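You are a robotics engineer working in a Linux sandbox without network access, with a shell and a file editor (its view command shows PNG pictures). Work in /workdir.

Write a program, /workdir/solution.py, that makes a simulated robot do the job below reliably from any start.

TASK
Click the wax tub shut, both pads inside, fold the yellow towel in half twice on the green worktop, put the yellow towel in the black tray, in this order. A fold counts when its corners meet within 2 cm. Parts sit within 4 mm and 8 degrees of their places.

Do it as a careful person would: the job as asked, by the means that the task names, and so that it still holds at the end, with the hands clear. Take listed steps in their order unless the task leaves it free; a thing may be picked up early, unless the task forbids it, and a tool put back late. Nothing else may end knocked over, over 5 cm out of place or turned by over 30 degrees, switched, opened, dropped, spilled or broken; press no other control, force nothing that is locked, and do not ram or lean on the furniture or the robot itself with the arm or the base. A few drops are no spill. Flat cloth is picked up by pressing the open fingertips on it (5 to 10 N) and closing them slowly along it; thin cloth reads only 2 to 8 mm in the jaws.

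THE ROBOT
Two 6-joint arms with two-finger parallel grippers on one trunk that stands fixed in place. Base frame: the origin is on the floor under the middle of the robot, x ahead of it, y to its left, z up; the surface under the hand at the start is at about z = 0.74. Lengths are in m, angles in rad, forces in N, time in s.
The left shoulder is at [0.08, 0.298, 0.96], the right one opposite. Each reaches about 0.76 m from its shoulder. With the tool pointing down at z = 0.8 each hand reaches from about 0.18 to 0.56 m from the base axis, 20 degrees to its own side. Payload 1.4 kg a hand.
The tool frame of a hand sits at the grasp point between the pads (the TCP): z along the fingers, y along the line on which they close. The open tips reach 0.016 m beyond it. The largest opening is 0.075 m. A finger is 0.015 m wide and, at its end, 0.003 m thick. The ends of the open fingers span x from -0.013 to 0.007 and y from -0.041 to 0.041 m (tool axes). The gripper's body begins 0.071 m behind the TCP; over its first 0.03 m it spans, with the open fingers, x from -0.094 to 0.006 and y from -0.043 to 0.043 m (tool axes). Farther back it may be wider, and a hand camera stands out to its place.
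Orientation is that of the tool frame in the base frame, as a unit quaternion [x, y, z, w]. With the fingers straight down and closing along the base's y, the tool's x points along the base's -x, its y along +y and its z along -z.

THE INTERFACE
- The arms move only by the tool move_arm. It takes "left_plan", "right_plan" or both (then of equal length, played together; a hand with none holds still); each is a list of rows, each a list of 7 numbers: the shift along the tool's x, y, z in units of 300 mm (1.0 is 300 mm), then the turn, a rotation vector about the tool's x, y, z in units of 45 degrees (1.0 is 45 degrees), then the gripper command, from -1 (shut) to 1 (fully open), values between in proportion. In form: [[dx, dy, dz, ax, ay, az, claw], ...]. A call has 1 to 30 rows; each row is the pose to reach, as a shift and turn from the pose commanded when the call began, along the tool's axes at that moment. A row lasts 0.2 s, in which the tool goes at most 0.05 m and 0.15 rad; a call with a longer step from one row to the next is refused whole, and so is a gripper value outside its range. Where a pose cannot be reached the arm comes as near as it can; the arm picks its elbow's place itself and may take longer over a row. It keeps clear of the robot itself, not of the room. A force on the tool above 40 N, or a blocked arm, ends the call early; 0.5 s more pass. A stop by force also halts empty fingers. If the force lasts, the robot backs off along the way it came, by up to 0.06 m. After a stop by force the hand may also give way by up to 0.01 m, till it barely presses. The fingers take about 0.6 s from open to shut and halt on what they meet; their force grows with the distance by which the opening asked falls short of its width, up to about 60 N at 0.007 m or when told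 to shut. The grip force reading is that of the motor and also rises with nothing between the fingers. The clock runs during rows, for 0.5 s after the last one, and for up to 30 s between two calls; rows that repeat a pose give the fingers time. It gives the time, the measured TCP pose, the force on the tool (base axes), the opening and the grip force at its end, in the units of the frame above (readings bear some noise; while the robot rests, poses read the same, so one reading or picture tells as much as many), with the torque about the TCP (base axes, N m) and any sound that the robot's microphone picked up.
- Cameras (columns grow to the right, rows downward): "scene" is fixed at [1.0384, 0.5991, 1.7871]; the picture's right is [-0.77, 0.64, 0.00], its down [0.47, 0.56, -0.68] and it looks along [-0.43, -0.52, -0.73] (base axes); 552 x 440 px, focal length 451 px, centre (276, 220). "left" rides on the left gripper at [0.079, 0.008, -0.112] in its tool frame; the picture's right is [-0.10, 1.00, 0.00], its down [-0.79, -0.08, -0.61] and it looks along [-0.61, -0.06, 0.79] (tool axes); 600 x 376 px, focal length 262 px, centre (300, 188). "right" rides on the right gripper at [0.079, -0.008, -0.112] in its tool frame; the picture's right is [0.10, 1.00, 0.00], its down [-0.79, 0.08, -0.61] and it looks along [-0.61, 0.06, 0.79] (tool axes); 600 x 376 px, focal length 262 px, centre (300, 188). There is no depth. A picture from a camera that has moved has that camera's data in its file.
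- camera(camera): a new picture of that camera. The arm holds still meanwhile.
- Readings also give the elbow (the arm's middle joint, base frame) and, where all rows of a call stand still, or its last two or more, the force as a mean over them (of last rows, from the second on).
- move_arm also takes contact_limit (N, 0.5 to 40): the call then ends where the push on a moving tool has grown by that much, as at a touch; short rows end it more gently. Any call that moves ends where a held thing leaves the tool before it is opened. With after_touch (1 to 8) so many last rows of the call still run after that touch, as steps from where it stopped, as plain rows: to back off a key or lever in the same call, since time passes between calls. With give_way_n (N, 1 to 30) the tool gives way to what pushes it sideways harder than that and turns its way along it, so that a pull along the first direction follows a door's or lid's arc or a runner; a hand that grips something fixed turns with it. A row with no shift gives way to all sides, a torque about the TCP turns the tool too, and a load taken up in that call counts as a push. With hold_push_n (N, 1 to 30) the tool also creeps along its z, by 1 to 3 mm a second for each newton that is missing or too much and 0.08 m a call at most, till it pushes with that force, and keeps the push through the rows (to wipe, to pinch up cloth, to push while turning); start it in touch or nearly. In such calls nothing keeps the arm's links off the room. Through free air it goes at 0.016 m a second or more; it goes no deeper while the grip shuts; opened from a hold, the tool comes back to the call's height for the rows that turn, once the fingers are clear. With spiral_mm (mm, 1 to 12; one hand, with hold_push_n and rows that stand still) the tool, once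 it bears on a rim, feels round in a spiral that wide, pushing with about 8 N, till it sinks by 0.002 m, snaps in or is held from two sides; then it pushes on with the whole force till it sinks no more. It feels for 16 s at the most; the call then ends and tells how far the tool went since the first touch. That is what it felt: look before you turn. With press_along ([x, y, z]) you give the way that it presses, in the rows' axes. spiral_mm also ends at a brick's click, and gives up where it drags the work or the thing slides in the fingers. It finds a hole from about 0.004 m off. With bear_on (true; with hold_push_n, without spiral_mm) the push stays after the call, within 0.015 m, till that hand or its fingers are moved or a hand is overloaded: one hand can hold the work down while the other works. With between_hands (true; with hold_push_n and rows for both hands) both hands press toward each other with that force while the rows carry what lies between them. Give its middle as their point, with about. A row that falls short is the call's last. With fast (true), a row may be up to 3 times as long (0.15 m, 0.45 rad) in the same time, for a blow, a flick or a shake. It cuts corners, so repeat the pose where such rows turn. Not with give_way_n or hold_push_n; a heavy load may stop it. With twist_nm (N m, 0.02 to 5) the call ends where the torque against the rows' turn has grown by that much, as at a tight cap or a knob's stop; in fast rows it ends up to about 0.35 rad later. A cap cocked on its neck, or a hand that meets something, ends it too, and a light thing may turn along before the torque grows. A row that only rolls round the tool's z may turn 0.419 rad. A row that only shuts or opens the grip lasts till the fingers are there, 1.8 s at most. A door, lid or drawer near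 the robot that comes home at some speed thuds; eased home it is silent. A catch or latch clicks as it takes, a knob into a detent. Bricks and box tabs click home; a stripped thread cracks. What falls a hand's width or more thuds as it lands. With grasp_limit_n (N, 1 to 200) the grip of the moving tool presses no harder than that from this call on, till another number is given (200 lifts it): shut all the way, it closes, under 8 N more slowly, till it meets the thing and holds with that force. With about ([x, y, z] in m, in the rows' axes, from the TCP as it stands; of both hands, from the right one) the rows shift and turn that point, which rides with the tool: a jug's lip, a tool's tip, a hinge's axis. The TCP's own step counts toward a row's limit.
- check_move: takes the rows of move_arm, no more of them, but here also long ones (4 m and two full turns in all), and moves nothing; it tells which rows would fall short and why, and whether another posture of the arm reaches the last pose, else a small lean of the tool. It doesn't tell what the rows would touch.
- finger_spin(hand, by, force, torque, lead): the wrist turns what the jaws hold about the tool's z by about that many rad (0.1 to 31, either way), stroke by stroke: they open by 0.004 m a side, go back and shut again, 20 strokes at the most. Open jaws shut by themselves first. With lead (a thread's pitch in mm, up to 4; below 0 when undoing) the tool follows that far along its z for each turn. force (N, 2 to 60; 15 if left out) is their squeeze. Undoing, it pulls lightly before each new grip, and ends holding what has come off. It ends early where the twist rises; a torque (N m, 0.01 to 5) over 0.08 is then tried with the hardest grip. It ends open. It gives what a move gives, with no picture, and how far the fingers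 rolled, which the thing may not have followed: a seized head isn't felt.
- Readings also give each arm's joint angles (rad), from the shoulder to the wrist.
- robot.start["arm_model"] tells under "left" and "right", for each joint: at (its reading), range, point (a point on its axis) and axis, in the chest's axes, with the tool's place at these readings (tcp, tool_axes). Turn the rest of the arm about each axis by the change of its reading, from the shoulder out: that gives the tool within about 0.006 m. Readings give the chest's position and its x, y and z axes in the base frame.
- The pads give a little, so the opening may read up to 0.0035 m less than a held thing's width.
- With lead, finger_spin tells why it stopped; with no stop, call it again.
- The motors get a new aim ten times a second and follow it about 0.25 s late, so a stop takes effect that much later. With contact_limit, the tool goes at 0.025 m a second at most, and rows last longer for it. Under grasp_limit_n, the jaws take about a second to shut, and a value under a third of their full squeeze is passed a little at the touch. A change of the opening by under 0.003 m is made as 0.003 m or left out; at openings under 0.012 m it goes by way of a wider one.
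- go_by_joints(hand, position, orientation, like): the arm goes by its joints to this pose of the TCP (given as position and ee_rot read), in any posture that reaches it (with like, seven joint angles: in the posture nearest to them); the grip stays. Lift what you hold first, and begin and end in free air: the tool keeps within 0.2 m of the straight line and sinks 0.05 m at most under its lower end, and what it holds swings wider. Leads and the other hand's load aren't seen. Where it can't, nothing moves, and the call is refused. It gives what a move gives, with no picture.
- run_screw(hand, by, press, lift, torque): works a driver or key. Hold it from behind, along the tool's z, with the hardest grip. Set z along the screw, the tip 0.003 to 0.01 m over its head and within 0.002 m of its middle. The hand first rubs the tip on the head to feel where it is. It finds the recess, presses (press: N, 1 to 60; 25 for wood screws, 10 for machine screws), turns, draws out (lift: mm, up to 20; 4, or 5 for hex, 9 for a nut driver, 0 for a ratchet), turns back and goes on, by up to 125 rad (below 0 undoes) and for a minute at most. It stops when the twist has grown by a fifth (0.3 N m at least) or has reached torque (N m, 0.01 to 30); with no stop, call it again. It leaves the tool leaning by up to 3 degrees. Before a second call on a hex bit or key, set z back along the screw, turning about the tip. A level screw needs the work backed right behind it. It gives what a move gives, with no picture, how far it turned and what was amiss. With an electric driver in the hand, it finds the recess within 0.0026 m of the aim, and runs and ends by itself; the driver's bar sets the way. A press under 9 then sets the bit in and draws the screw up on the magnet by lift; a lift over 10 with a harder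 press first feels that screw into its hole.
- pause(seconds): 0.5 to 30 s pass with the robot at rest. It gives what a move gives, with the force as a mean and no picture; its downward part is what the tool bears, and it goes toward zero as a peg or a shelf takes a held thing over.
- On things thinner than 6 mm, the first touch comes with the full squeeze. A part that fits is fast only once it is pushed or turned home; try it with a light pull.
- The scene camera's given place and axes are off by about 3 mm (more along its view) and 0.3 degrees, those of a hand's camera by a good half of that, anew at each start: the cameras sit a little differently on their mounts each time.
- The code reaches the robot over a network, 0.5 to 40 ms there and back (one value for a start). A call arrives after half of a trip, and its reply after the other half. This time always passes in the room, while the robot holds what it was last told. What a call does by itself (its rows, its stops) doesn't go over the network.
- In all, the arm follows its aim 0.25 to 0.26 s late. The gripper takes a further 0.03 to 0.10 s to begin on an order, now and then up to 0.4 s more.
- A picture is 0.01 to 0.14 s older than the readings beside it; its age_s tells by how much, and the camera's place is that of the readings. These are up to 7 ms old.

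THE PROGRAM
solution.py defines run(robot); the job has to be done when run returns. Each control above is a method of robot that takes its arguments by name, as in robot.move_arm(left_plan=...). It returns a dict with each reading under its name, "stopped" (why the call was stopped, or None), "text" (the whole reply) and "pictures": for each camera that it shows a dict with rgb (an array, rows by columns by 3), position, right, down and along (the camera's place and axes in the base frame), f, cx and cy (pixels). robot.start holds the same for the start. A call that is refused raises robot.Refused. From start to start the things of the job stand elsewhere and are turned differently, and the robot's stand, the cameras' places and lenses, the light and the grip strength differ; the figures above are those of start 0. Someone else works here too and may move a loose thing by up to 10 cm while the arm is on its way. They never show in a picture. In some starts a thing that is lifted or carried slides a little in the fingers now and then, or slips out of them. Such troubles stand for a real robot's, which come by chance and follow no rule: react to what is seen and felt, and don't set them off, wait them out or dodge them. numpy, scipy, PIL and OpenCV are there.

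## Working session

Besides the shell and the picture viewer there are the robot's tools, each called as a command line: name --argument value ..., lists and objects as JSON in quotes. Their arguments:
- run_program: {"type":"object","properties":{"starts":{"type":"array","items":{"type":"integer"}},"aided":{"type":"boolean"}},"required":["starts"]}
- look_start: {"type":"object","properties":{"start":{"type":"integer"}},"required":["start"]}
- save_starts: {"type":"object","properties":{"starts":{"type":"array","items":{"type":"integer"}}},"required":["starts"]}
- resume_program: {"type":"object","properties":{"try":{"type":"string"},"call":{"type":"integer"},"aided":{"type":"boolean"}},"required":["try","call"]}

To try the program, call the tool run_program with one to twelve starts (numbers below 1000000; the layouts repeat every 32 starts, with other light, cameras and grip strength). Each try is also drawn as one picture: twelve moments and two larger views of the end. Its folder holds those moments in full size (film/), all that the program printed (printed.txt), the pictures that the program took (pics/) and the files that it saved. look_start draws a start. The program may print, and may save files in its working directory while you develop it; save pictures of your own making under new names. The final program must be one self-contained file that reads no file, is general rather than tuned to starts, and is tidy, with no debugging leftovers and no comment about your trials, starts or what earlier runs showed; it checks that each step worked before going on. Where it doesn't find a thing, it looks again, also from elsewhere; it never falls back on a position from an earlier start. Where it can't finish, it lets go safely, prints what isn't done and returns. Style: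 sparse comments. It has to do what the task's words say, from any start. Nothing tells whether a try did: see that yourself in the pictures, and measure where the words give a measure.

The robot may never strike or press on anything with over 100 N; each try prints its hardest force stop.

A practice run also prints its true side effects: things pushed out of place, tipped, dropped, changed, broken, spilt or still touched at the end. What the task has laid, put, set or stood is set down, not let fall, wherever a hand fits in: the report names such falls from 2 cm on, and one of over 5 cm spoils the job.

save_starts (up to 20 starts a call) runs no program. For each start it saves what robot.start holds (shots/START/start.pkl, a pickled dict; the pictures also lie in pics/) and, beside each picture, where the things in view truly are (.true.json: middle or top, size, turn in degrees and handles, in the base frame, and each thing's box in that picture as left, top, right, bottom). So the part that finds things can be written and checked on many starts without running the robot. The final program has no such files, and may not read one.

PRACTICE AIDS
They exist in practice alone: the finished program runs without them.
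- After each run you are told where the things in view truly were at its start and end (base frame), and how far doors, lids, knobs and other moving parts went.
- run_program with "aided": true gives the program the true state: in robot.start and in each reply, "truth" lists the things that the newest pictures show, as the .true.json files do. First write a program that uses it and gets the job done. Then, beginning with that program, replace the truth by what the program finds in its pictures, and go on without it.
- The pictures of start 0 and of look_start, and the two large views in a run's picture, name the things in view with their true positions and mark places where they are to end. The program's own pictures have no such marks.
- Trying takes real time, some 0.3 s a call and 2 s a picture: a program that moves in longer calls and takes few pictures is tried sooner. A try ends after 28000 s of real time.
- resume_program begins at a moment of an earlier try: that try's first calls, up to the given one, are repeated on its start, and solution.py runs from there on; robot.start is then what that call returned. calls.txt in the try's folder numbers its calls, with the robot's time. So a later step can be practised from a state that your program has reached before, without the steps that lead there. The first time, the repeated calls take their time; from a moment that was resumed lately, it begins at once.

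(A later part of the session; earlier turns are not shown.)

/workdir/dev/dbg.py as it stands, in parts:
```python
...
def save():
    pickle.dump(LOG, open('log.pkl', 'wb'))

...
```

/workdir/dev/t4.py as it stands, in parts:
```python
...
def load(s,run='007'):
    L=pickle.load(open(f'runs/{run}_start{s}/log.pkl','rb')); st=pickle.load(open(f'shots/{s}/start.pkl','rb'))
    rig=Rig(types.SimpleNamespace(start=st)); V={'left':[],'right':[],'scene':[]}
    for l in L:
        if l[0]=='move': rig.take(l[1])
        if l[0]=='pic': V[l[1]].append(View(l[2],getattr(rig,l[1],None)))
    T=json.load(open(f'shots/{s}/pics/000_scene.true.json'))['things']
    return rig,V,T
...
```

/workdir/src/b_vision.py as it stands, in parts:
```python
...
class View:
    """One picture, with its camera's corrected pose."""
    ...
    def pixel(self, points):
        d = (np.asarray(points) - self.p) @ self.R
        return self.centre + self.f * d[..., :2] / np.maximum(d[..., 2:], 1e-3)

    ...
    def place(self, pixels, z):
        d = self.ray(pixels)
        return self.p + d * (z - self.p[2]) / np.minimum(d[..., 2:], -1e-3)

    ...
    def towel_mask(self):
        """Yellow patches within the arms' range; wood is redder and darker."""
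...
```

run_program --starts '[1000,1001,1002,1003,1004,1005,1006,1007,1008,1009,1010,1011]'

```text
start 1000: the program ran to its end; ended at 238 s after 202 calls; force stops 0; side effects: none; picture: runs/107_start1000/film.png
truly, at the start (base frame, m): wax tub middle [0.557, 0.339, 0.772], turned 72.0 degrees; wax pad middle [0.404, 0.113, 0.748], turned 67.0 degrees; wax pad middle [0.491, 0.164, 0.748], turned -9.0 degrees; tub lid middle [0.35, 0.249, 0.747], turned 66.0 degrees; yellow towel middle [0.513, -0.146, 0.744], its own corners [[0.32, 0.005, 0.744], [0.352, -0.336, 0.743], [0.708, -0.306, 0.745], [0.672, 0.048, 0.744]], 97% lying open; green worktop top [0.602, -0.15, 0.74], turned -90.0 degrees; black tray top [0.46, -0.5, 0.744], turned -90.0 degrees; red tray middle [0.36, 0.76, 0.753], turned -90.0 degrees
truly, at the end (base frame, m): wax tub middle [0.557, 0.34, 0.772], turned 71.0 degrees; tub lid middle [0.557, 0.34, 0.799], turned -20.0 degrees; yellow towel middle [0.464, -0.5, 0.756], its own corners [[0.538, -0.4, 0.753], [0.522, -0.39, 0.756], [0.528, -0.404, 0.764], [0.54, -0.404, 0.748]], 27% lying open; green worktop top [0.602, -0.15, 0.74], turned -90.0 degrees; black tray top [0.46, -0.5, 0.744], turned -90.0 degrees; black tray middle [0.46, -0.5, 0.76], turned -90.0 degrees; red tray middle [0.36, 0.76, 0.753], turned -90.0 degrees

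start 1001: the program ran to its end; ended at 226 s after 193 calls; force stops 0; side effects: none; picture: runs/107_start1001/film.png
truly, at the start (base frame, m): wax tub middle [0.337, 0.311, 0.772], turned 58.0 degrees; wax pad middle [0.194, 0.422, 0.748], turned -1.0 degrees; wax pad middle [0.479, 0.297, 0.748], turned -117.0 degrees; tub lid middle [0.306, 0.437, 0.747], turned -92.0 degrees; yellow towel middle [0.501, 0.014, 0.744], its own corners [[0.3, 0.155, 0.744], [0.351, -0.185, 0.743], [0.704, -0.135, 0.745], [0.649, 0.216, 0.744]], 97% lying open; green worktop top [0.502, 0.0, 0.74], turned -90.0 degrees; black tray top [0.36, -0.35, 0.744], turned -90.0 degrees; black tray middle [0.36, -0.35, 0.76], turned -90.0 degrees
truly, at the end (base frame, m): wax tub middle [0.336, 0.311, 0.772], turned 58.0 degrees; tub lid middle [0.336, 0.311, 0.799], turned -120.0 degrees; yellow towel middle [0.363, -0.345, 0.756], its own corners [[0.435, -0.249, 0.752], [0.44, -0.248, 0.757], [0.444, -0.262, 0.764], [0.435, -0.248, 0.747]], 26% lying open; green worktop top [0.502, 0.0, 0.74], turned -90.0 degrees; black tray top [0.36, -0.35, 0.744], turned -90.0 degrees; black tray middle [0.36, -0.35, 0.76], turned -90.0 degrees

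start 1002: the program ran to its end; ended at 258 s after 237 calls; force stops 0; side effects: none; picture: runs/107_start1002/film.png
truly, at the start (base frame, m): wax tub middle [0.26, 0.135, 0.772], turned 89.0 degrees; wax pad middle [0.366, 0.168, 0.748], turned 50.0 degrees; wax pad middle [0.507, 0.201, 0.748], turned -69.0 degrees; tub lid middle [0.209, 0.361, 0.747], turned -91.0 degrees; yellow towel middle [0.499, -0.065, 0.744], its own corners [[0.315, 0.097, 0.744], [0.327, -0.246, 0.743], [0.684, -0.236, 0.745], [0.669, 0.119, 0.744]], 98% lying open; green worktop top [0.502, -0.1, 0.74], turned -90.0 degrees; black tray top [0.36, -0.45, 0.744], turned -90.0 degrees
truly, at the end (base frame, m): wax tub middle [0.261, 0.135, 0.772], turned 90.0 degrees; tub lid middle [0.261, 0.135, 0.799], turned -137.0 degrees; yellow towel middle [0.366, -0.436, 0.757], its own corners [[0.448, -0.349, 0.753], [0.443, -0.342, 0.754], [0.448, -0.354, 0.764], [0.45, -0.341, 0.747]], 26% lying open; green worktop top [0.502, -0.1, 0.74], turned -90.0 degrees; black tray top [0.36, -0.45, 0.744], turned -90.0 degrees; black tray middle [0.36, -0.45, 0.76], turned -90.0 degrees

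start 1003: the program ran to its end; ended at 249 s after 205 calls; force stops 0; side effects: none; picture: runs/107_start1003/film.png
truly, at the start (base frame, m): wax tub middle [0.314, 0.168, 0.772], turned -32.0 degrees; wax pad middle [0.527, 0.285, 0.748], turned -125.0 degrees; wax pad middle [0.435, 0.248, 0.748], turned 85.0 degrees; tub lid middle [0.469, 0.447, 0.747], turned 31.0 degrees; yellow towel middle [0.502, -0.023, 0.744], its own corners [[0.306, 0.124, 0.744], [0.345, -0.217, 0.743], [0.7, -0.179, 0.745], [0.656, 0.174, 0.744]], 98% lying open; green worktop top [0.552, -0.05, 0.74], turned -90.0 degrees; black tray top [0.41, -0.4, 0.744], turned -90.0 degrees
truly, at the end (base frame, m): wax tub middle [0.313, 0.169, 0.772], turned -32.0 degrees; tub lid middle [0.313, 0.169, 0.799], turned -16.0 degrees; yellow towel middle [0.416, -0.406, 0.757], its own corners [[0.488, -0.314, 0.753], [0.488, -0.308, 0.758], [0.492, -0.322, 0.764], [0.491, -0.3, 0.749]], 26% lying open; green worktop top [0.552, -0.05, 0.74], turned -90.0 degrees; black tray top [0.41, -0.4, 0.744], turned -90.0 degrees; black tray middle [0.41, -0.4, 0.76], turned -90.0 degrees

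start 1004: the program ran to its end; ended at 227 s after 203 calls; force stops 0; side effects: none; picture: runs/107_start1004/film.png
truly, at the start (base frame, m): wax tub middle [0.291, 0.423, 0.772], turned 179.0 degrees; wax pad middle [0.339, 0.567, 0.748], turned 116.0 degrees; wax pad middle [0.33, 0.327, 0.748], turned -132.0 degrees; tub lid middle [0.546, 0.355, 0.747], turned 164.0 degrees; yellow towel middle [0.479, 0.054, 0.744], its own corners [[0.289, 0.209, 0.744], [0.315, -0.134, 0.743], [0.671, -0.109, 0.745], [0.641, 0.245, 0.744]], 98% lying open; green worktop top [0.552, 0.05, 0.74], turned -90.0 degrees; black tray top [0.41, -0.3, 0.744], turned -90.0 degrees; black tray middle [0.41, -0.3, 0.76], turned -90.0 degrees
truly, at the end (base frame, m): wax tub middle [0.29, 0.423, 0.772], turned 179.0 degrees; tub lid middle [0.29, 0.423, 0.799], turned -175.0 degrees; yellow towel middle [0.412, -0.307, 0.756], its own corners [[0.495, -0.219, 0.753], [0.495, -0.218, 0.759], [0.501, -0.227, 0.764], [0.499, -0.218, 0.747]], 26% lying open; green worktop top [0.552, 0.05, 0.74], turned -90.0 degrees; black tray top [0.41, -0.3, 0.744], turned -90.0 degrees; black tray middle [0.41, -0.3, 0.76], turned -90.0 degrees

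start 1005: the program ran to its end; ended at 287 s after 232 calls; force stops 0; side effects: none; picture: runs/107_start1005/film.png
truly, at the start (base frame, m): wax tub middle [0.321, 0.298, 0.772], turned 103.0 degrees; wax pad middle [0.533, 0.477, 0.748], turned 91.0 degrees; wax pad middle [0.515, 0.34, 0.748], turned 45.0 degrees; tub lid middle [0.343, 0.492, 0.747], turned -7.0 degrees; yellow towel middle [0.552, 0.073, 0.744], its own corners [[0.38, 0.248, 0.744], [0.368, -0.095, 0.743], [0.725, -0.111, 0.745], [0.734, 0.245, 0.744]], 98% lying open; green worktop top [0.602, 0.05, 0.74], turned -90.0 degrees; black tray top [0.46, -0.3, 0.744], turned -90.0 degrees; black tray middle [0.46, -0.3, 0.76], turned -90.0 degrees
truly, at the end (base frame, m): wax tub middle [0.32, 0.3, 0.772], turned 103.0 degrees; tub lid middle [0.32, 0.3, 0.799], turned -41.0 degrees; yellow towel middle [0.459, -0.31, 0.756], its own corners [[0.531, -0.21, 0.754], [0.543, -0.223, 0.755], [0.551, -0.237, 0.76], [0.532, -0.209, 0.748]], 27% lying open; green worktop top [0.602, 0.05, 0.74], turned -90.0 degrees; black tray top [0.46, -0.3, 0.744], turned -90.0 degrees; black tray middle [0.46, -0.3, 0.76], turned -90.0 degrees

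start 1006: the program ran to its end; ended at 238 s after 210 calls; force stops 0; side effects: none; picture: runs/107_start1006/film.png
truly, at the start (base frame, m): wax tub middle [0.494, 0.207, 0.772], turned 133.0 degrees; wax pad middle [0.29, 0.193, 0.748], turned 155.0 degrees; wax pad middle [0.461, 0.355, 0.748], turned -132.0 degrees; tub lid middle [0.321, 0.313, 0.747], turned 43.0 degrees; yellow towel middle [0.458, -0.081, 0.744], its own corners [[0.256, 0.058, 0.744], [0.31, -0.281, 0.743], [0.663, -0.228, 0.745], [0.604, 0.123, 0.744]], 98% lying open; green worktop top [0.552, -0.1, 0.74], turned -90.0 degrees; black tray top [0.41, -0.45, 0.744], turned -90.0 degrees
truly, at the end (base frame, m): wax tub middle [0.492, 0.208, 0.772], turned 133.0 degrees; tub lid middle [0.492, 0.208, 0.799], turned 28.0 degrees; yellow towel middle [0.41, -0.455, 0.756], its own corners [[0.481, -0.358, 0.752], [0.485, -0.356, 0.756], [0.491, -0.37, 0.764], [0.487, -0.361, 0.747]], 26% lying open; green worktop top [0.552, -0.1, 0.74], turned -90.0 degrees; black tray top [0.41, -0.45, 0.744], turned -90.0 degrees; black tray middle [0.41, -0.45, 0.76], turned -90.0 degrees

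start 1007: the program ran to its end; ended at 309 s after 262 calls; force stops 0; side effects: none; picture: runs/107_start1007/film.png
truly, at the start (base frame, m): wax tub middle [0.274, 0.189, 0.772], turned -72.0 degrees; wax pad middle [0.563, 0.268, 0.748], turned 122.0 degrees; wax pad middle [0.241, 0.109, 0.748], turned -9.0 degrees; tub lid middle [0.316, 0.079, 0.747], turned -176.0 degrees; yellow towel middle [0.492, -0.143, 0.744], its own corners [[0.287, -0.008, 0.744], [0.347, -0.346, 0.743], [0.699, -0.286, 0.745], [0.634, 0.064, 0.744]], 98% lying open; green worktop top [0.502, -0.15, 0.74], turned -90.0 degrees; black tray top [0.36, -0.5, 0.744], turned -90.0 degrees; black tray middle [0.36, -0.5, 0.76], turned -90.0 degrees
truly, at the end (base frame, m): wax tub middle [0.349, 0.193, 0.772], turned -71.0 degrees; tub lid middle [0.349, 0.193, 0.799], turned -155.0 degrees; yellow towel middle [0.364, -0.508, 0.756], its own corners [[0.439, -0.409, 0.753], [0.44, -0.418, 0.759], [0.449, -0.435, 0.763], [0.446, -0.409, 0.747]], 26% lying open; green worktop top [0.502, -0.15, 0.74], turned -90.0 degrees; black tray top [0.36, -0.5, 0.744], turned -90.0 degrees; black tray middle [0.36, -0.5, 0.76], turned -90.0 degrees; red tray middle [0.26, 0.76, 0.753], turned -90.0 degrees

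start 1008: the program ran to its end; ended at 266 s after 221 calls; force stops 0; side effects: none; picture: runs/107_start1008/film.png
truly, at the start (base frame, m): wax tub middle [0.318, 0.327, 0.772], turned 90.0 degrees; wax pad middle [0.619, 0.377, 0.748], turned 49.0 degrees; wax pad middle [0.52, 0.328, 0.748], turned 89.0 degrees; tub lid middle [0.348, 0.503, 0.747], turned -145.0 degrees; yellow towel middle [0.446, 0.048, 0.744], its own corners [[0.258, 0.206, 0.744], [0.278, -0.137, 0.743], [0.635, -0.119, 0.745], [0.611, 0.236, 0.744]], 97% lying open; green worktop top [0.552, 0.0, 0.74], turned -90.0 degrees; black tray top [0.41, -0.35, 0.744], turned -90.0 degrees; black tray middle [0.41, -0.35, 0.76], turned -90.0 degrees
truly, at the end (base frame, m): wax tub middle [0.316, 0.327, 0.772], turned 90.0 degrees; tub lid middle [0.316, 0.327, 0.799], turned -175.0 degrees; yellow towel middle [0.409, -0.359, 0.756], its own corners [[0.48, -0.27, 0.752], [0.475, -0.253, 0.749], [0.479, -0.262, 0.763], [0.483, -0.267, 0.747]], 26% lying open; green worktop top [0.552, 0.0, 0.74], turned -90.0 degrees; black tray top [0.41, -0.35, 0.744], turned -90.0 degrees; black tray middle [0.41, -0.35, 0.76], turned -90.0 degrees

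start 1009: the program ran to its end; ended at 238 s after 205 calls; force stops 0; side effects: none; picture: runs/107_start1009/film.png
truly, at the start (base frame, m): wax tub middle [0.53, 0.262, 0.772], turned 104.0 degrees; wax pad middle [0.428, 0.327, 0.748], turned 67.0 degrees; wax pad middle [0.315, 0.404, 0.748], turned 23.0 degrees; tub lid middle [0.322, 0.304, 0.747], turned -85.0 degrees; yellow towel middle [0.539, 0.043, 0.744], its own corners [[0.351, 0.201, 0.744], [0.371, -0.142, 0.743], [0.728, -0.124, 0.745], [0.704, 0.231, 0.744]], 98% lying open; green worktop top [0.602, 0.0, 0.74], turned -90.0 degrees; black tray top [0.46, -0.35, 0.744], turned -90.0 degrees; black tray middle [0.46, -0.35, 0.76], turned -90.0 degrees
truly, at the end (base frame, m): wax tub middle [0.531, 0.26, 0.772], turned 103.0 degrees; tub lid middle [0.531, 0.26, 0.799], turned -31.0 degrees; yellow towel middle [0.466, -0.357, 0.756], its own corners [[0.538, -0.262, 0.752], [0.543, -0.256, 0.754], [0.542, -0.27, 0.767], [0.54, -0.264, 0.747]], 26% lying open; green worktop top [0.602, 0.0, 0.74], turned -90.0 degrees; black tray top [0.46, -0.35, 0.744], turned -90.0 degrees; black tray middle [0.46, -0.35, 0.76], turned -90.0 degrees

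start 1010: the program ran to its end; ended at 243 s after 203 calls; force stops 0; side effects: none; picture: runs/107_start1010/film.png
truly, at the start (base frame, m): wax tub middle [0.49, 0.23, 0.772], turned 114.0 degrees; wax pad middle [0.279, 0.173, 0.748], turned 61.0 degrees; wax pad middle [0.478, 0.42, 0.748], turned 56.0 degrees; tub lid middle [0.282, 0.287, 0.747], turned -72.0 degrees; yellow towel middle [0.465, -0.098, 0.744], its own corners [[0.271, 0.052, 0.744], [0.305, -0.29, 0.743], [0.661, -0.257, 0.745], [0.622, 0.097, 0.744]], 98% lying open; green worktop top [0.552, -0.1, 0.74], turned -90.0 degrees; black tray top [0.41, -0.45, 0.744], turned -90.0 degrees
truly, at the end (base frame, m): wax tub middle [0.489, 0.231, 0.772], turned 114.0 degrees; tub lid middle [0.489, 0.231, 0.799], turned -79.0 degrees; yellow towel middle [0.414, -0.456, 0.756], its own corners [[0.485, -0.362, 0.752], [0.493, -0.358, 0.754], [0.497, -0.372, 0.766], [0.488, -0.363, 0.747]], 27% lying open; green worktop top [0.552, -0.1, 0.74], turned -90.0 degrees; black tray top [0.41, -0.45, 0.744], turned -90.0 degrees; black tray middle [0.41, -0.45, 0.76], turned -90.0 degrees

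start 1011: the program ran to its end; ended at 250 s after 204 calls; force stops 0; side effects: none; picture: runs/107_start1011/film.png
truly, at the start (base frame, m): wax tub middle [0.488, 0.405, 0.772], turned 141.0 degrees; wax pad middle [0.659, 0.24, 0.748], turned 0.0 degrees; wax pad middle [0.575, 0.167, 0.748], turned 83.0 degrees; tub lid middle [0.394, 0.114, 0.747], turned 21.0 degrees; yellow towel middle [0.594, -0.083, 0.744], its own corners [[0.394, 0.059, 0.744], [0.442, -0.28, 0.743], [0.796, -0.234, 0.745], [0.744, 0.118, 0.744]], 98% lying open; green worktop top [0.652, -0.1, 0.74], turned -90.0 degrees; black tray top [0.51, -0.45, 0.744], turned -90.0 degrees
truly, at the end (base frame, m): wax tub middle [0.487, 0.406, 0.772], turned 142.0 degrees; tub lid middle [0.487, 0.406, 0.799], turned 65.0 degrees; yellow towel middle [0.512, -0.444, 0.756], its own corners [[0.586, -0.346, 0.752], [0.584, -0.343, 0.758], [0.588, -0.356, 0.764], [0.587, -0.348, 0.747]], 26% lying open; green worktop top [0.652, -0.1, 0.74], turned -90.0 degrees; black tray top [0.51, -0.45, 0.744], turned -90.0 degrees; black tray middle [0.51, -0.45, 0.76], turned -90.0 degrees
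```

```bash
cd /workdir && ls runs/107_start1005 runs/107_start1005/pics | head -120; tail -75 runs/107_start1005/calls.txt | cut -c1-150
```

```text
runs/107_start1005:
calls.txt
film
film.png
pics
printed.txt
solution.py

runs/107_start1005/pics:
000_left.json
000_left.png
000_right.json
000_right.png
000_scene.json
000_scene.png
001_scene.json
001_scene.png
002_left.json
002_left.png
003_right.json
003_right.png
005_left.json
005_left.png
006_right.json
006_right.png
008_left.json
008_left.png
009_right.json
009_right.png
012_left.json
012_left.png
013_right.json
013_right.png
017_left.json
017_left.png
019_left.json
019_left.png
022_left.json
022_left.png
024_left.json
024_left.png
030_left.json
030_left.png
032_left.json
032_left.png
035_left.json
035_left.png
045_left.json
045_left.png
050_left.json
050_left.png
052_left.json
052_left.png
055_left.json
055_left.png
057_left.json
057_left.png
065_left.json
065_left.png
066_scene.json
066_scene.png
072_scene.json
072_scene.png
074_left.json
074_left.png
077_left.json
077_left.png
079_left.json
079_left.png
081_left.json
081_left.png
088_left.json
088_left.png
091_left.json
091_left.png
093_left.json
093_left.png
102_left.json
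102_left.png
107_left.json
107_left.png
109_left.json
109_left.png
112_left.json
112_left.png
114_left.json
114_left.png
124_left.json
124_left.png
127_left.json
127_left.png
129_left.json
129_left.png
140_left.json
140_left.png
147_left.json
147_left.png
149_scene.json
149_scene.png
150_scene.json
150_scene.png
151_scene.json
151_scene.png
153_left.json
153_left.png
154_right.json
154_right.png
156_left.json
156_left.png
157_right.json
157_right.png
174_scene.json
174_scene.png
175_scene.json
175_scene.png
177_left.json
177_left.png
178_right.json
178_right.png
184_scene.json
158 175.5 s move_arm
159 179.2 s move_arm
160 179.2 s camera
161 179.3 s camera
162 179.3 s camera
163 182.8 s move_arm
164 182.8 s camera
165 183.9 s move_arm
166 183.9 s camera
167 185.1 s move_arm
168 186.4 s move_arm
169 187.9 s move_arm
170 189.1 s move_arm
171 190.2 s move_arm
172 191.3 s move_arm
173 192.4 s move_arm
174 194.1 s move_arm
175 195.0 s move_arm
176 199.8 s move_arm
177 200.9 s move_arm
178 202.4 s move_arm
179 205.7 s move_arm
180 205.7 s camera
181 205.7 s camera
182 209.3 s move_arm
183 209.3 s camera
184 210.7 s move_arm
185 213.2 s move_arm
186 216.3 s move_arm
187 216.3 s camera
188 216.4 s camera
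189 219.7 s move_arm
190 219.7 s camera
191 220.9 s move_arm
192 220.9 s camera
193 221.8 s move_arm
194 222.9 s move_arm
195 224.3 s move_arm
196 226.4 s move_arm
197 227.3 s move_arm
198 229.6 s move_arm
199 230.5 s move_arm
200 235.0 s move_arm
201 235.9 s move_arm
202 237.3 s move_arm
203 239.9 s move_arm
204 241.2 s move_arm
205 242.5 s move_arm
206 245.4 s move_arm
207 245.4 s camera
208 245.5 s camera
209 248.8 s move_arm
210 248.8 s camera
211 250.0 s move_arm
212 250.0 s camera
213 250.9 s move_arm
214 251.8 s move_arm
215 252.9 s move_arm
216 254.3 s move_arm
217 256.4 s move_arm
218 257.3 s move_arm
219 267.4 s move_arm
220 268.3 s move_arm
221 269.6 s move_arm
222 271.1 s move_arm
223 271.1 s camera
224 274.9 s move_arm
225 274.9 s camera
226 276.5 s move_arm
227 276.5 s camera
228 283.2 s move_arm
229 285.7 s move_arm
230 287.4 s move_arm
231 287.4 s camera
232 287.4 s camera
```

```bash
cd /workdir && for s in 1000 1003 1005 1007 1001; do echo $s; tail -72 runs/107_start$s/calls.txt | awk '{printf "%s%s ", ($4=="camera"?"c":"m"), ($4=="camera"?"":sprintf("%.1f",$2-p)); p=$2} END{print ""}'; done; cat dev/rect2.py
```

```text
1000
m144.6 m1.5 m1.5 m3.8 c c c m2.3 c m1.4 c m1.2 m1.1 m1.7 m1.0 m3.7 m0.9 m1.5 m3.0 c c m3.6 c m3.4 m2.3 c m1.4 m2.3 m2.3 c c m2.4 c m1.4 c m0.9 m1.0 m1.1 m2.1 m0.9 m4.1 m0.9 m1.3 m2.5 m1.3 m1.3 m2.0 c c m2.4 c m1.4 c m0.9 m1.3 m1.1 m2.1 m0.9 m4.0 m0.9 m1.3 m1.6 c m4.5 c m1.6 c m1.8 m2.3 m2.1 c c 
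1003
m143.7 m1.7 m1.3 m4.0 c c c m2.8 c m1.4 c m1.2 m1.1 m1.8 m0.9 m8.7 m0.9 m1.4 m3.1 c c m3.6 c m1.4 m2.4 m2.7 c c m2.7 c m1.4 c m1.0 m0.9 m1.1 m1.1 m2.2 m0.9 m8.2 m0.9 m2.8 m0.9 m1.4 m2.5 m1.4 m1.3 m2.4 c c m2.8 c m1.4 c m1.0 m0.9 m1.4 m2.1 m0.9 m5.4 m0.9 m1.4 m1.5 c m4.0 c m1.6 c m1.9 m2.1 m1.7 c c 
1005
c c m3.5 c m1.1 c m1.2 m1.3 m1.5 m1.2 m1.1 m1.1 m1.1 m1.7 m0.9 m4.8 m1.1 m1.5 m3.3 c c m3.6 c m1.4 m2.5 m3.1 c c m3.3 c m1.2 c m0.9 m1.1 m1.4 m2.1 m0.9 m2.3 m0.9 m4.5 m0.9 m1.4 m2.6 m1.3 m1.3 m2.9 c c m3.3 c m1.2 c m0.9 m0.9 m1.1 m1.4 m2.1 m0.9 m10.1 m0.9 m1.3 m1.5 c m3.8 c m1.6 c m6.7 m2.5 m1.7 c c 
1007
c m1.1 m1.2 m1.3 m1.2 m1.4 m1.0 m0.9 m1.9 m1.0 m8.8 m0.9 m1.4 m2.9 c c m3.6 c m1.4 m2.3 m2.4 c c m2.4 c m1.4 c m1.0 m1.1 m1.4 m1.3 m0.9 m1.2 m0.9 m2.2 m0.9 m4.5 m0.9 m1.3 m1.9 m1.3 m1.4 m2.1 c c m2.6 c m1.4 c m1.0 m1.1 m1.2 m1.1 m1.1 m1.2 m1.1 m2.2 m0.9 m4.2 m0.9 m1.4 m1.5 c m4.6 c m1.6 c m6.6 m2.1 m2.0 c c 
1001
c c m4.0 c c m1.3 c c m1.2 m1.2 m1.8 m0.9 m7.4 m0.9 m1.6 m2.3 m1.6 c c m3.7 c c m1.4 m1.6 m1.5 m4.0 c c c m3.2 c m1.4 c m1.2 m1.0 m1.7 m0.9 m9.7 m0.9 m1.4 m3.1 c c m3.7 c m1.4 m2.4 m2.9 c c m3.1 c m1.3 c m0.9 m1.0 m2.1 m1.0 m3.8 m0.9 m1.4 m1.3 c m4.5 c m1.8 c m2.5 m2.3 m1.6 c c 
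exec(open('/workdir/dev/lib.py').read())
import re
from PIL import Image, ImageDraw
ims=[]
for a in sys.argv[1].split(','):
  for tag,cam in (('laid','right'),('FOLD2','right'),('FOLD2','scene')):
    d=glob.glob('/workdir/runs/%s*'%a)[0]
    L=pickle.load(open(d+'/log.pkl','rb')); txt=open(d+'/debug.txt').read(); co=np.array(eval(re.findall(r'find (\[\[.*\]\])',txt)[-1])); txt=txt[:txt.find('MARK stow')]
    t=float(re.findall(r'^ *(\S+) +%s[ |]'%tag,txt,re.M)[-1]); l=[e for e in L if e[0]=='pic' and e[1]==cam and e[5]>=t-0.3][0]
    v=View(l[2]); v.p,v.R=l[3]['p'],l[3]['R']
    A,B,C,D=np.array(eval(re.findall(r'TOWEL %s (\[\[.*\]\])'%tag,txt)[-1]))/1000; left=unit(at(co[0]+co[3]-co[1]-co[2],0)); ahead=np.cross(left,UP)
    Y,X=np.meshgrid(np.arange(.03,-.21,-.0008),np.arange(.025,-.2,-.0008))
    uv=v.pixel(at(D,.755)+X[...,None]*ahead+Y[...,None]*left).astype(np.float32)
    im=cv2.remap(v.rgb,uv[...,0],uv[...,1],cv2.INTER_CUBIC); im=Image.fromarray(im.clip(0,255).astype(np.uint8)); dr=ImageDraw.Draw(im)
    for P_,c in ((B,(255,0,0)),(C,(0,0,255)),(D,(255,255,255))):
        y,x=(.025-(P_-D)@ahead)/.0008,(.03-(P_-D)@left)/.0008; dr.ellipse((x-2,y-2,x+2,y+2),fill=c)
    dr.text((100,3),a+' '+tag,fill=(255,255,255)); ims.append(im)
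n=6; w,h=ims[0].size
c=Image.new('RGB',(w*n,h*((len(ims)+n-1)//n)))
for k,i in enumerate(ims): c.paste(i,((k%n)*w,(k//n)*h))
c.save('/workdir/dev/v.png')
```

View /workdir/runs/107_start1005/film.png

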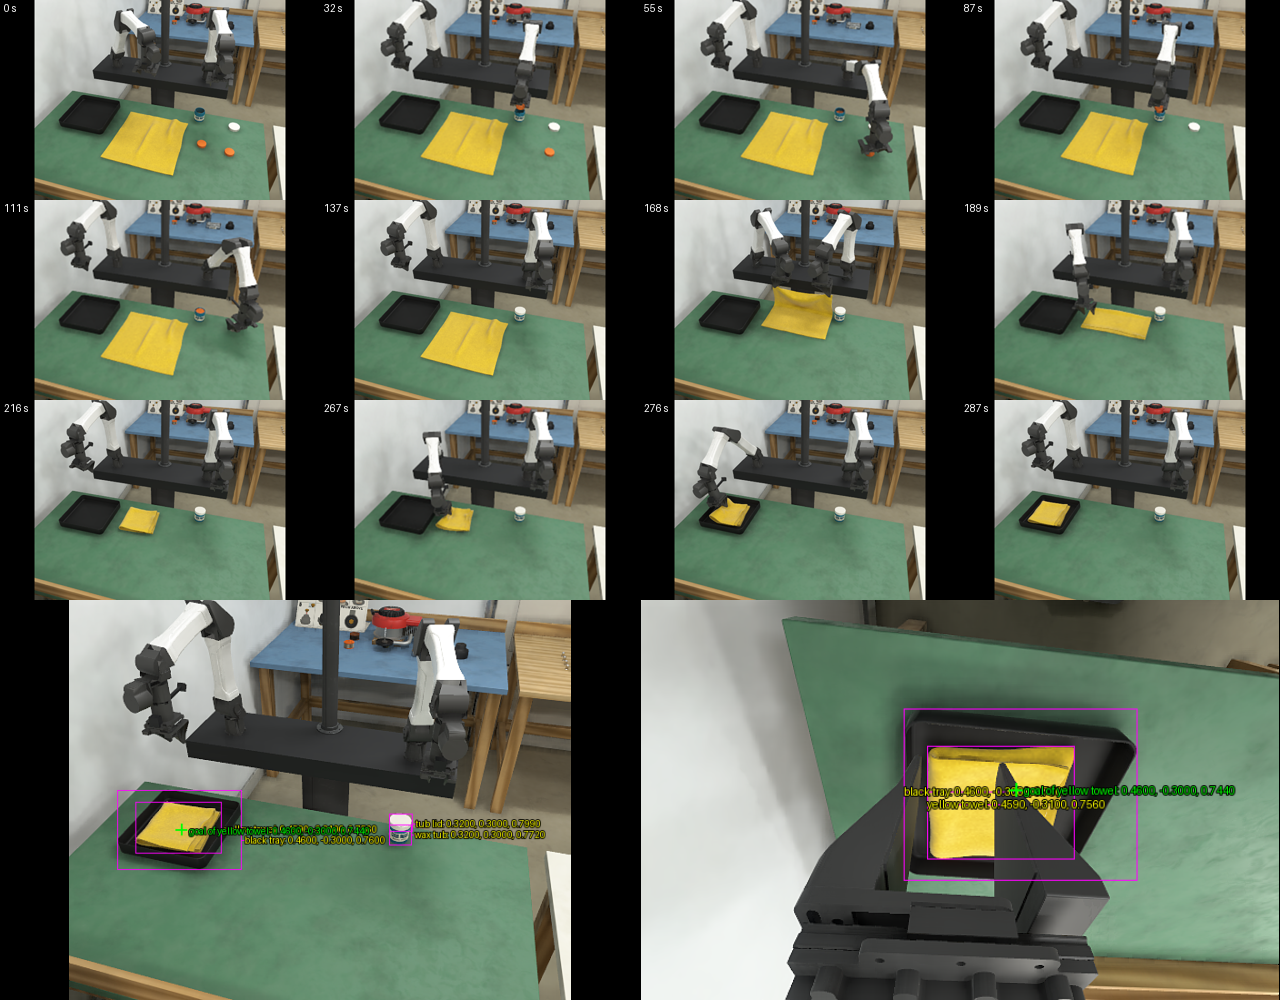

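```bash
cd /workdir && cat dev/lib.py; cat runs/107_start1005/pics/184_scene.json; cat > dev/fr.py <<'E'
exec(open('/workdir/dev/lib.py').read())
import json
from PIL import Image, ImageDraw
rows=[]
for a in sys.argv[1].split(','):
    d=glob.glob('/workdir/runs/%s*'%a)[0]
    fs=sorted(glob.glob(d+'/pics/*_scene.png'))[-int(sys.argv[2]):]
    ims=[];last=None
    for f in fs:
        j=json.load(open(f[:-3]+'json')); pic=dict(j,rgb=np.array(Image.open(f).convert('RGB')))
        v=View(pic); m=v.towel_mask(); vv,uu=np.nonzero(m); P_=v.place(np.c_[uu,vv],.755); c=np.median(P_,0)
        Y,X=np.meshgrid(np.arange(.135,-.135,-.001),np.arange(.135,-.135,-.001))
        uv=v.pixel(c+X[...,None]*[1,0,0]+Y[...,None]*[0,1,0]).astype(np.float32)
        im=Image.fromarray(cv2.remap(v.rgb,uv[...,0],uv[...,1],cv2.INTER_CUBIC).clip(0,255).astype(np.uint8)); ImageDraw.Draw(im).text((3,3),a+' '+f.split('/')[-1],fill=(255,255,255)); ims.append(np.array(im))
    rows.append(np.hstack(ims))
Image.fromarray(np.vstack(rows)).save('/workdir/dev/v.png')
E
python3 dev/fr.py 107_start1000,107_start1003,107_start1005,107_start1007 9; for s in 1002 1004 1006 1008 1009 1010 1011; do echo $s; tail -45 runs/107_start$s/calls.txt | awk '{printf "%s%s ", ($4=="camera"?"c":"m"), ($4=="camera"?"":sprintf("%.1f",$2-p)); p=$2} END{print ""}'; done
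```

```text
import pickle,sys,json,time,types,glob
exec(open('/workdir/src/a_core.py').read()); exec(open('/workdir/src/b_vision.py').read())
np.set_printoptions(precision=1,suppress=True,linewidth=220)
KN={'wax tub':'tub','wax pad':'pad','tub lid':'lid'}
def mm(v): return np.round(np.asarray(v)*1000,1)
def views(run,name=None):
    run=sorted(glob.glob(f'/workdir/runs/{run}*'))[0]
    L=pickle.load(open(run+'/log.pkl','rb')); V=[]
    for l in L:
        if l[0]=='pic' and name in (None,l[1]):
            v=View(l[2]); v.p,v.R,v.hand,v.truth,v.clock,v.name=l[3]['p'],l[3]['R'],l[3]['hand'],l[4],l[5],l[1]; V.append(v)
    return V
def feet(v,kind): return [np.r_[t['centre'][:2],t['foot_top_z'][0]] for t in v.truth if KN.get(t['name'])==kind]
def overlay(v,centre,half,scale,sets):
    c=np.array(centre).astype(int); im=cv2.getRectSubPix(v.rgb.astype(np.uint8),(2*half+1,2*half+1),(float(c[0]),float(c[1])))
    im=cv2.resize(im,None,fx=scale,fy=scale,interpolation=cv2.INTER_CUBIC)
    for pts,col in sets:
        for u in pts: cv2.circle(im,tuple((((u-c+half)+.5)*scale-.5).round().astype(int).tolist()),1,col,-1)
    return im
def sheet(ims,cols,name='/workdir/dev/v.png'):
    ims=ims+[ims[0]*0]*(-len(ims)%cols)
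    cv2.imwrite(name,np.vstack([np.hstack(ims[i:i+cols]) for i in range(0,len(ims),cols)])[...,::-1])
def rings(v,kind,foot,frame=np.eye(3)):
    ring=np.array([way(a) for a in np.linspace(0,2*np.pi,60)])
    return v.pixel(foot+np.vstack([ring*r+UP*z for r,lo,hi in SHAPES[kind] for z in (lo,hi)])@frame.T)
{"position": [1.4027, 0.3784, 1.6606], "right": [-0.2699, 0.9629, 0.0], "down": [0.5747, 0.1611, -0.8023], "along": [-0.7725, -0.2166, -0.5969], "f": 541.6, "cx": 276.0, "cy": 220.0, "age_s": 0.098}1002
m184.6 m1.2 m1.8 m1.0 m14.3 m1.0 m1.3 m3.4 c c m3.7 c m3.5 m2.3 c m1.4 m2.4 m2.3 c c m2.6 c m1.4 c m1.0 m1.2 m1.3 m0.9 m1.2 m2.1 m1.0 m4.4 m0.9 m1.4 m1.3 c m4.2 c m1.6 c m2.2 m2.2 m1.8 c c 
1004
c m1.3 m2.4 m3.4 c c m3.4 c m1.4 c m1.0 m1.0 m1.9 m0.9 m4.2 m1.1 m1.8 m2.8 m1.3 m1.3 m2.8 c c m3.4 c m1.3 c m0.9 m0.9 m2.0 m0.9 m4.7 m1.1 m1.4 m1.5 c m4.0 c m1.6 c m1.8 m2.3 m1.5 c c 
1006
m180.2 m2.5 c c m2.8 c m1.4 c m0.9 m0.9 m1.2 m2.1 m0.9 m5.1 m1.0 m1.3 m2.5 m1.3 m1.4 m2.3 c c m2.5 c m1.4 c m0.9 m1.0 m1.1 m2.1 m0.9 m4.3 m1.0 m1.3 m1.5 c m4.0 c m1.6 c m2.0 m2.3 m1.8 c c 
1008
m209.2 c m1.4 c m1.0 m1.0 m2.1 m1.0 m3.4 m0.9 m1.2 m0.9 m1.8 m0.9 m1.4 m2.6 m1.3 m1.4 m2.5 c c m2.9 c m1.4 c m1.2 m0.9 m1.2 m1.3 m2.0 m0.9 m4.1 m1.0 m1.4 m1.5 c m4.0 c m1.8 c m2.1 m2.1 m1.6 c c 
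1009
m179.1 m3.0 c c m3.0 c m1.3 c m0.9 m0.9 m1.2 m0.9 m2.2 m0.9 m5.4 m0.9 m1.4 m2.6 m1.3 m1.3 m2.6 c c m2.9 c m1.3 c m0.9 m0.9 m2.2 m0.9 m4.0 m0.9 m1.4 m1.5 c m3.9 c m1.8 c m1.7 m2.4 m1.7 c c 
1010
c m1.0 m0.9 m1.1 m1.1 m2.2 m0.9 m4.2 m0.9 m1.7 m1.0 m1.3 m2.4 m1.4 m1.3 m2.1 c c m2.6 c m1.4 c m0.9 m1.1 m1.4 m1.5 m1.1 m1.9 m1.0 m7.3 m0.9 m3.8 m0.9 m1.3 m1.5 c m3.9 c m1.8 c m2.0 m2.3 m1.8 c c 
1011
c m2.7 c m1.3 c m1.2 m1.1 m1.1 m1.8 m0.9 m10.1 m0.9 m1.4 m3.1 c c m3.7 c m1.4 m2.3 m2.7 c c m2.8 c m1.4 c m0.9 m1.2 m2.1 m0.9 m4.3 m1.0 m1.3 m1.3 c m4.2 c m1.8 c m1.8 m2.3 m2.2 c c 
```

View /workdir/dev/v.png

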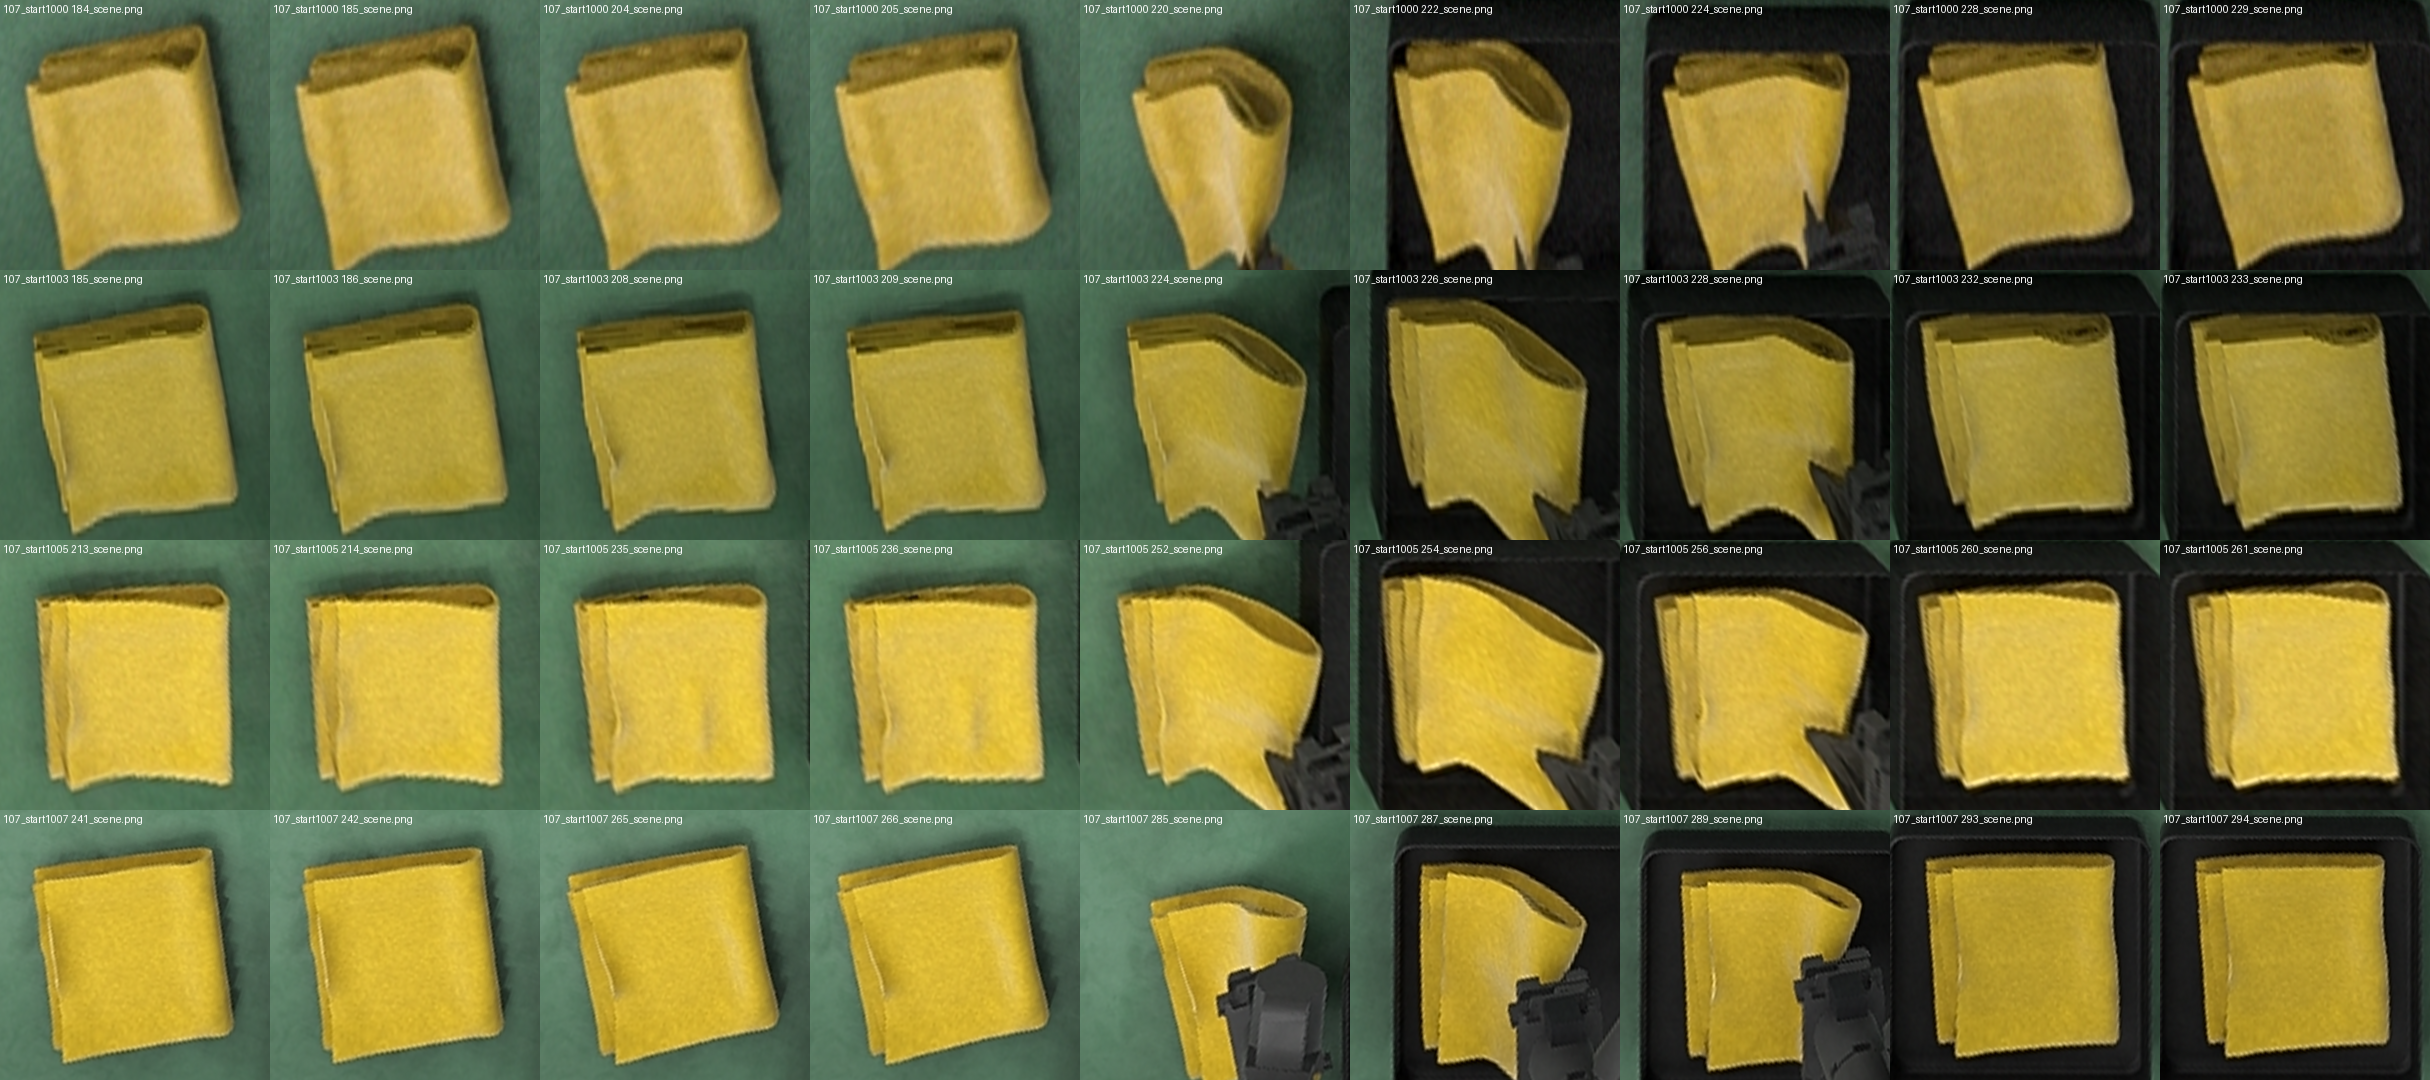

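```bash
cd /workdir && cat dev/x_stow.py; cat dev/rs.py; ls dev; for r in $(ls runs | cut -c1-3 | sort -u); do f=$(ls -d runs/${r}_* | head -1); n=$(ls -d runs/${r}_* | wc -l); echo "$r n=$n $(grep -h -m1 VARIANT runs/${r}_*/debug.txt 2>/dev/null | cut -c16-110 | sort -u | head -3 | tr '\n' ' ')"; done | tail -70
```

```text
def run(robot):
    rig, path = restore_any(robot)
    Q = open('/workdir/dev/queue.txt').read().strip().split('\n')
    open('/workdir/dev/queue.txt', 'w').write('\n'.join(Q[1:]))
    P.update(eval('dict(%s)' % Q[0])); debug('VARIANT', path.split('/')[-2], Q[0])
    towel = Towel(rig); towel.size = pickle.load(open(path, 'rb'))['state']['size']
    try:
        towel.do(towel.stow)
    finally:
        save()
import sys,glob,re,numpy as np
for d in sorted(sum([glob.glob('/workdir/runs/%s*'%a) for a in sys.argv[1].split(',')],[])):
    t=open(d+'/debug.txt').read(); v=re.findall(r'VARIANT (.*)',t)[-1]
    t=t[max(t.find('MARK stow'),0):]
    g=lambda tag: np.array(eval(re.findall(r'TOWEL %s (\[\[.*\]\])'%tag,t)[-1]),float)[:,:2]
    if 'TOWEL STOWED' not in t: print(d,'incomplete',re.findall('AGAIN.*',t)); continue
    co=np.array(eval(re.findall(r'find (\[\[.*\]\])',t)[0])); l=co[0]+co[3]-co[1]-co[2]; l/=np.linalg.norm(l); ax=np.array([[l[1],-l[0]],l])
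    F=np.array(eval(re.findall(r'TOWEL  (\[\[.*\]\])',t)[0]),float)[:,:2]; f=(F-F[3])@ax.T
    s=''
    for tag in ('over','STOWED'):
        S=g(tag); s+=' '+tag[0]+' '+' '.join('%s(%2.0f,%3.0f)'%(n,*x) for n,x in zip('ABC',S-S[3]-f))
    print(d.split('/')[-1].replace('start',''),s,'w'+re.findall(r' w (\S+)',re.findall(r'lift \|.*',t)[-1])[0],'AGAIN'*('AGAIN' in t),v[13:70])
a1.py
a2.py
a3.py
a4.py
a5.py
a6.py
a7.pkl
a7.py
a8.py
a9.py
base0.py
c.sh
c0.py
comb.py
cr.py
cre.pkl
cre.py
cre2.py
d2.py
d3.py
d_towel_before.py
d_towel_hooks.py
d_towel_v1.py
d_towel_v2.py
d_towel_v3.py
dbg.py
dv.py
e1.py
e2.py
e3.py
e4.py
e5.py
e6.py
e7.py
e8.py
e9.py
ed.py
ey.py
f1.py
f1s.py
f1t.py
f2.npy
f2.pkl
f2.py
f2s.py
f2t.py
f3.py
f4.py
f5.py
f6.py
f7.py
final.py
fr.py
g.sh
g1.py
h1.py
h2.py
h3.py
h4.py
kin.py
l2.py
lib.py
lidstat.py
mc.py
old_core.py
old_vision.py
ov.py
ov2.py
ov3.py
pic.py
queue.txt
r2.py
rect.py
rect0.py
rect1.py
rect2.py
rep.py
rs.py
rs2.py
s2.py
sd.py
sheet.py
sheet0.png
sheet1.png
skew.py
skew2.py
skew3.py
st.py
sx.py
t1.py
t10.py
t11.py
t12.py
t13.py
t2.py
t3.py
t4.py
t5.py
t6.py
t7.py
t8.py
t9.py
tags.py
tags1.py
tm.py
tr.npy
tr.py
tray2.py
trayeval.py
trayset.pkl
trayset.py
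tubm.py
two.py
v.png
v2.png
variants.txt
vis0.py
x_smooth.py
x_stow.py
x_two.py
038 n=12 {} 
039 n=12 {'notub': 1, 'radius': 0.142, 'low': 0.022} {'notub': 1} 
040 n=1 039_start157 pin4=1 
041 n=1 039_start157 tilt4=.4,bite4=.06 
042 n=1 039_start157 bite4=.052 
043 n=1 038_start148 pin4=1 
044 n=1 038_start148 tilt4=.4,bite4=.06 
045 n=1 038_start148 bite4=.052 
046 n=12 {'notub': 1} 
047 n=1 046_start153 pin4=.7 
048 n=1 046_start153 in4=.003 
049 n=1 046_start153 bite4=.061 
050 n=1 046_start153 tilt4=.1 
051 n=1 046_start153 tilt4=.28 
052 n=1 046_start159 tilt4=.28 
053 n=1 039_start154 tilt4=.28 
054 n=1 039_start157 tilt4=.28 
055 n=1 038_start148 tilt4=.28 
056 n=1 046_start132 tilt4=.28 
057 n=1 046_start151 tilt4=.28 
058 n=12 {} 
059 n=12 {} 
060 n=12 {'notub': 1} 
061 n=1 060_start183 back=.03 
062 n=1 060_start183 yaw=.25 
063 n=1 060_start183 up=(.06,.15),path=((.14,.17),(.06,.16),(.01,.12),(-.025,.075),(-.042,.035)) 
064 n=1 060_start186 back=.03 
065 n=1 060_start186 yaw=.25 
066 n=1 060_start186 up=(.06,.15),path=((.14,.17),(.06,.16),(.01,.12),(-.025,.075),(-.042,.035)) 
067 n=1 060_start186 back=.05 
068 n=1 060_start186 back=.03,up=(.01,.06),path=((.125,.062),(.05,.065),(-.005,.065),(-.028,.055),(-.04 
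069 n=1 060_start183 back=.05 
070 n=1 060_start183 back=.03,up=(.01,.06),path=((.125,.062),(.05,.065),(-.005,.065),(-.028,.055),(-.04 
071 n=12 {'notub': 1} 
072 n=1 071_start183 path=((0.125, 0.063), (0.05, 0.066), (-0.01, 0.066), (-0.033, 0.055), (-0.046, 0.0 
073 n=1 071_start183 x=0 
074 n=12 {'notub': 1} 
075 n=12 {} 
076 n=1 074_start195 follow=0.7 
077 n=1 071_start166 follow=0.7 
078 n=1 074_start204 follow=0.7 
079 n=1 075_start206 follow=0.7 
080 n=1 074_start195 tilt=0.38 
081 n=1 071_start166 tilt=0.38 
082 n=1 074_start204 tilt=0.38 
083 n=1 075_start206 tilt=0.38 
084 n=1 074_start195 tilt=0.17 
085 n=1 071_start166 tilt=0.17 
086 n=1 074_start204 tilt=0.17 
087 n=1 075_start206 tilt=0.17 
088 n=1 074_start195 tilt=0.18,extra=0.3 
089 n=1 074_start204 tilt=0.18,extra=0.3 
090 n=1 074_start195 tilt=0.18,bite=0.048 
091 n=1 074_start204 tilt=0.18,bite=0.048 
092 n=1 074_start195 tilt=0.2,bite=0.068 
093 n=1 074_start204 tilt=0.2,bite=0.068 
094 n=1 071_start166 tilt=0.2,bite=0.068 
095 n=12 {'notub': 1} 
096 n=1 095_start237 strokes=[(40,70,20,0,12),(40,60,20,0,12),(40,50,16,0,12)] 
097 n=1 095_start257 strokes=[(40,70,20,0,12),(40,60,20,0,12),(40,50,16,0,12)] 
098 n=12 {'notub': 1} 
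099 n=1 095_start237 back=.052 
100 n=1 098_start220 back=.052 
101 n=1 098_start269 back=.052 
102 n=8 {'notub': 1, 'r1': (0.147, 0.141), 'k1': 0.15, 'lim1': (-0.03, 0.03), 'r2': 0.137, 'k2': 0.1, ' 
103 n=12 {'notub': 1, 'r1': (0.145, 0.147), 'k1': (0, 0.14), 'lim1': (-0.03, 0.03), 'r2': 0.142, 'k2': 0 
104 n=8 {'notub': 1, 'r1': (0.144, 0.146), 'k1': (0.1, 0.14), 'lim1': (-0.03, 0.03), 'r2': 0.143, 'k2': 
105 n=12 {'notub': 1, 'r1': (0.146, 0.1475), 'k1': (0.11, 0.14), 'lim1': (-0.03, 0.03), 'r2': 0.142, 'k2 
106 n=12 {'notub': 1, 'r1': (0.151, 0.152), 'k1': (0.12, 0.15), 'lim1': (-0.03, 0.036), 'r2': 0.1425, 'k 
107 n=12 
```

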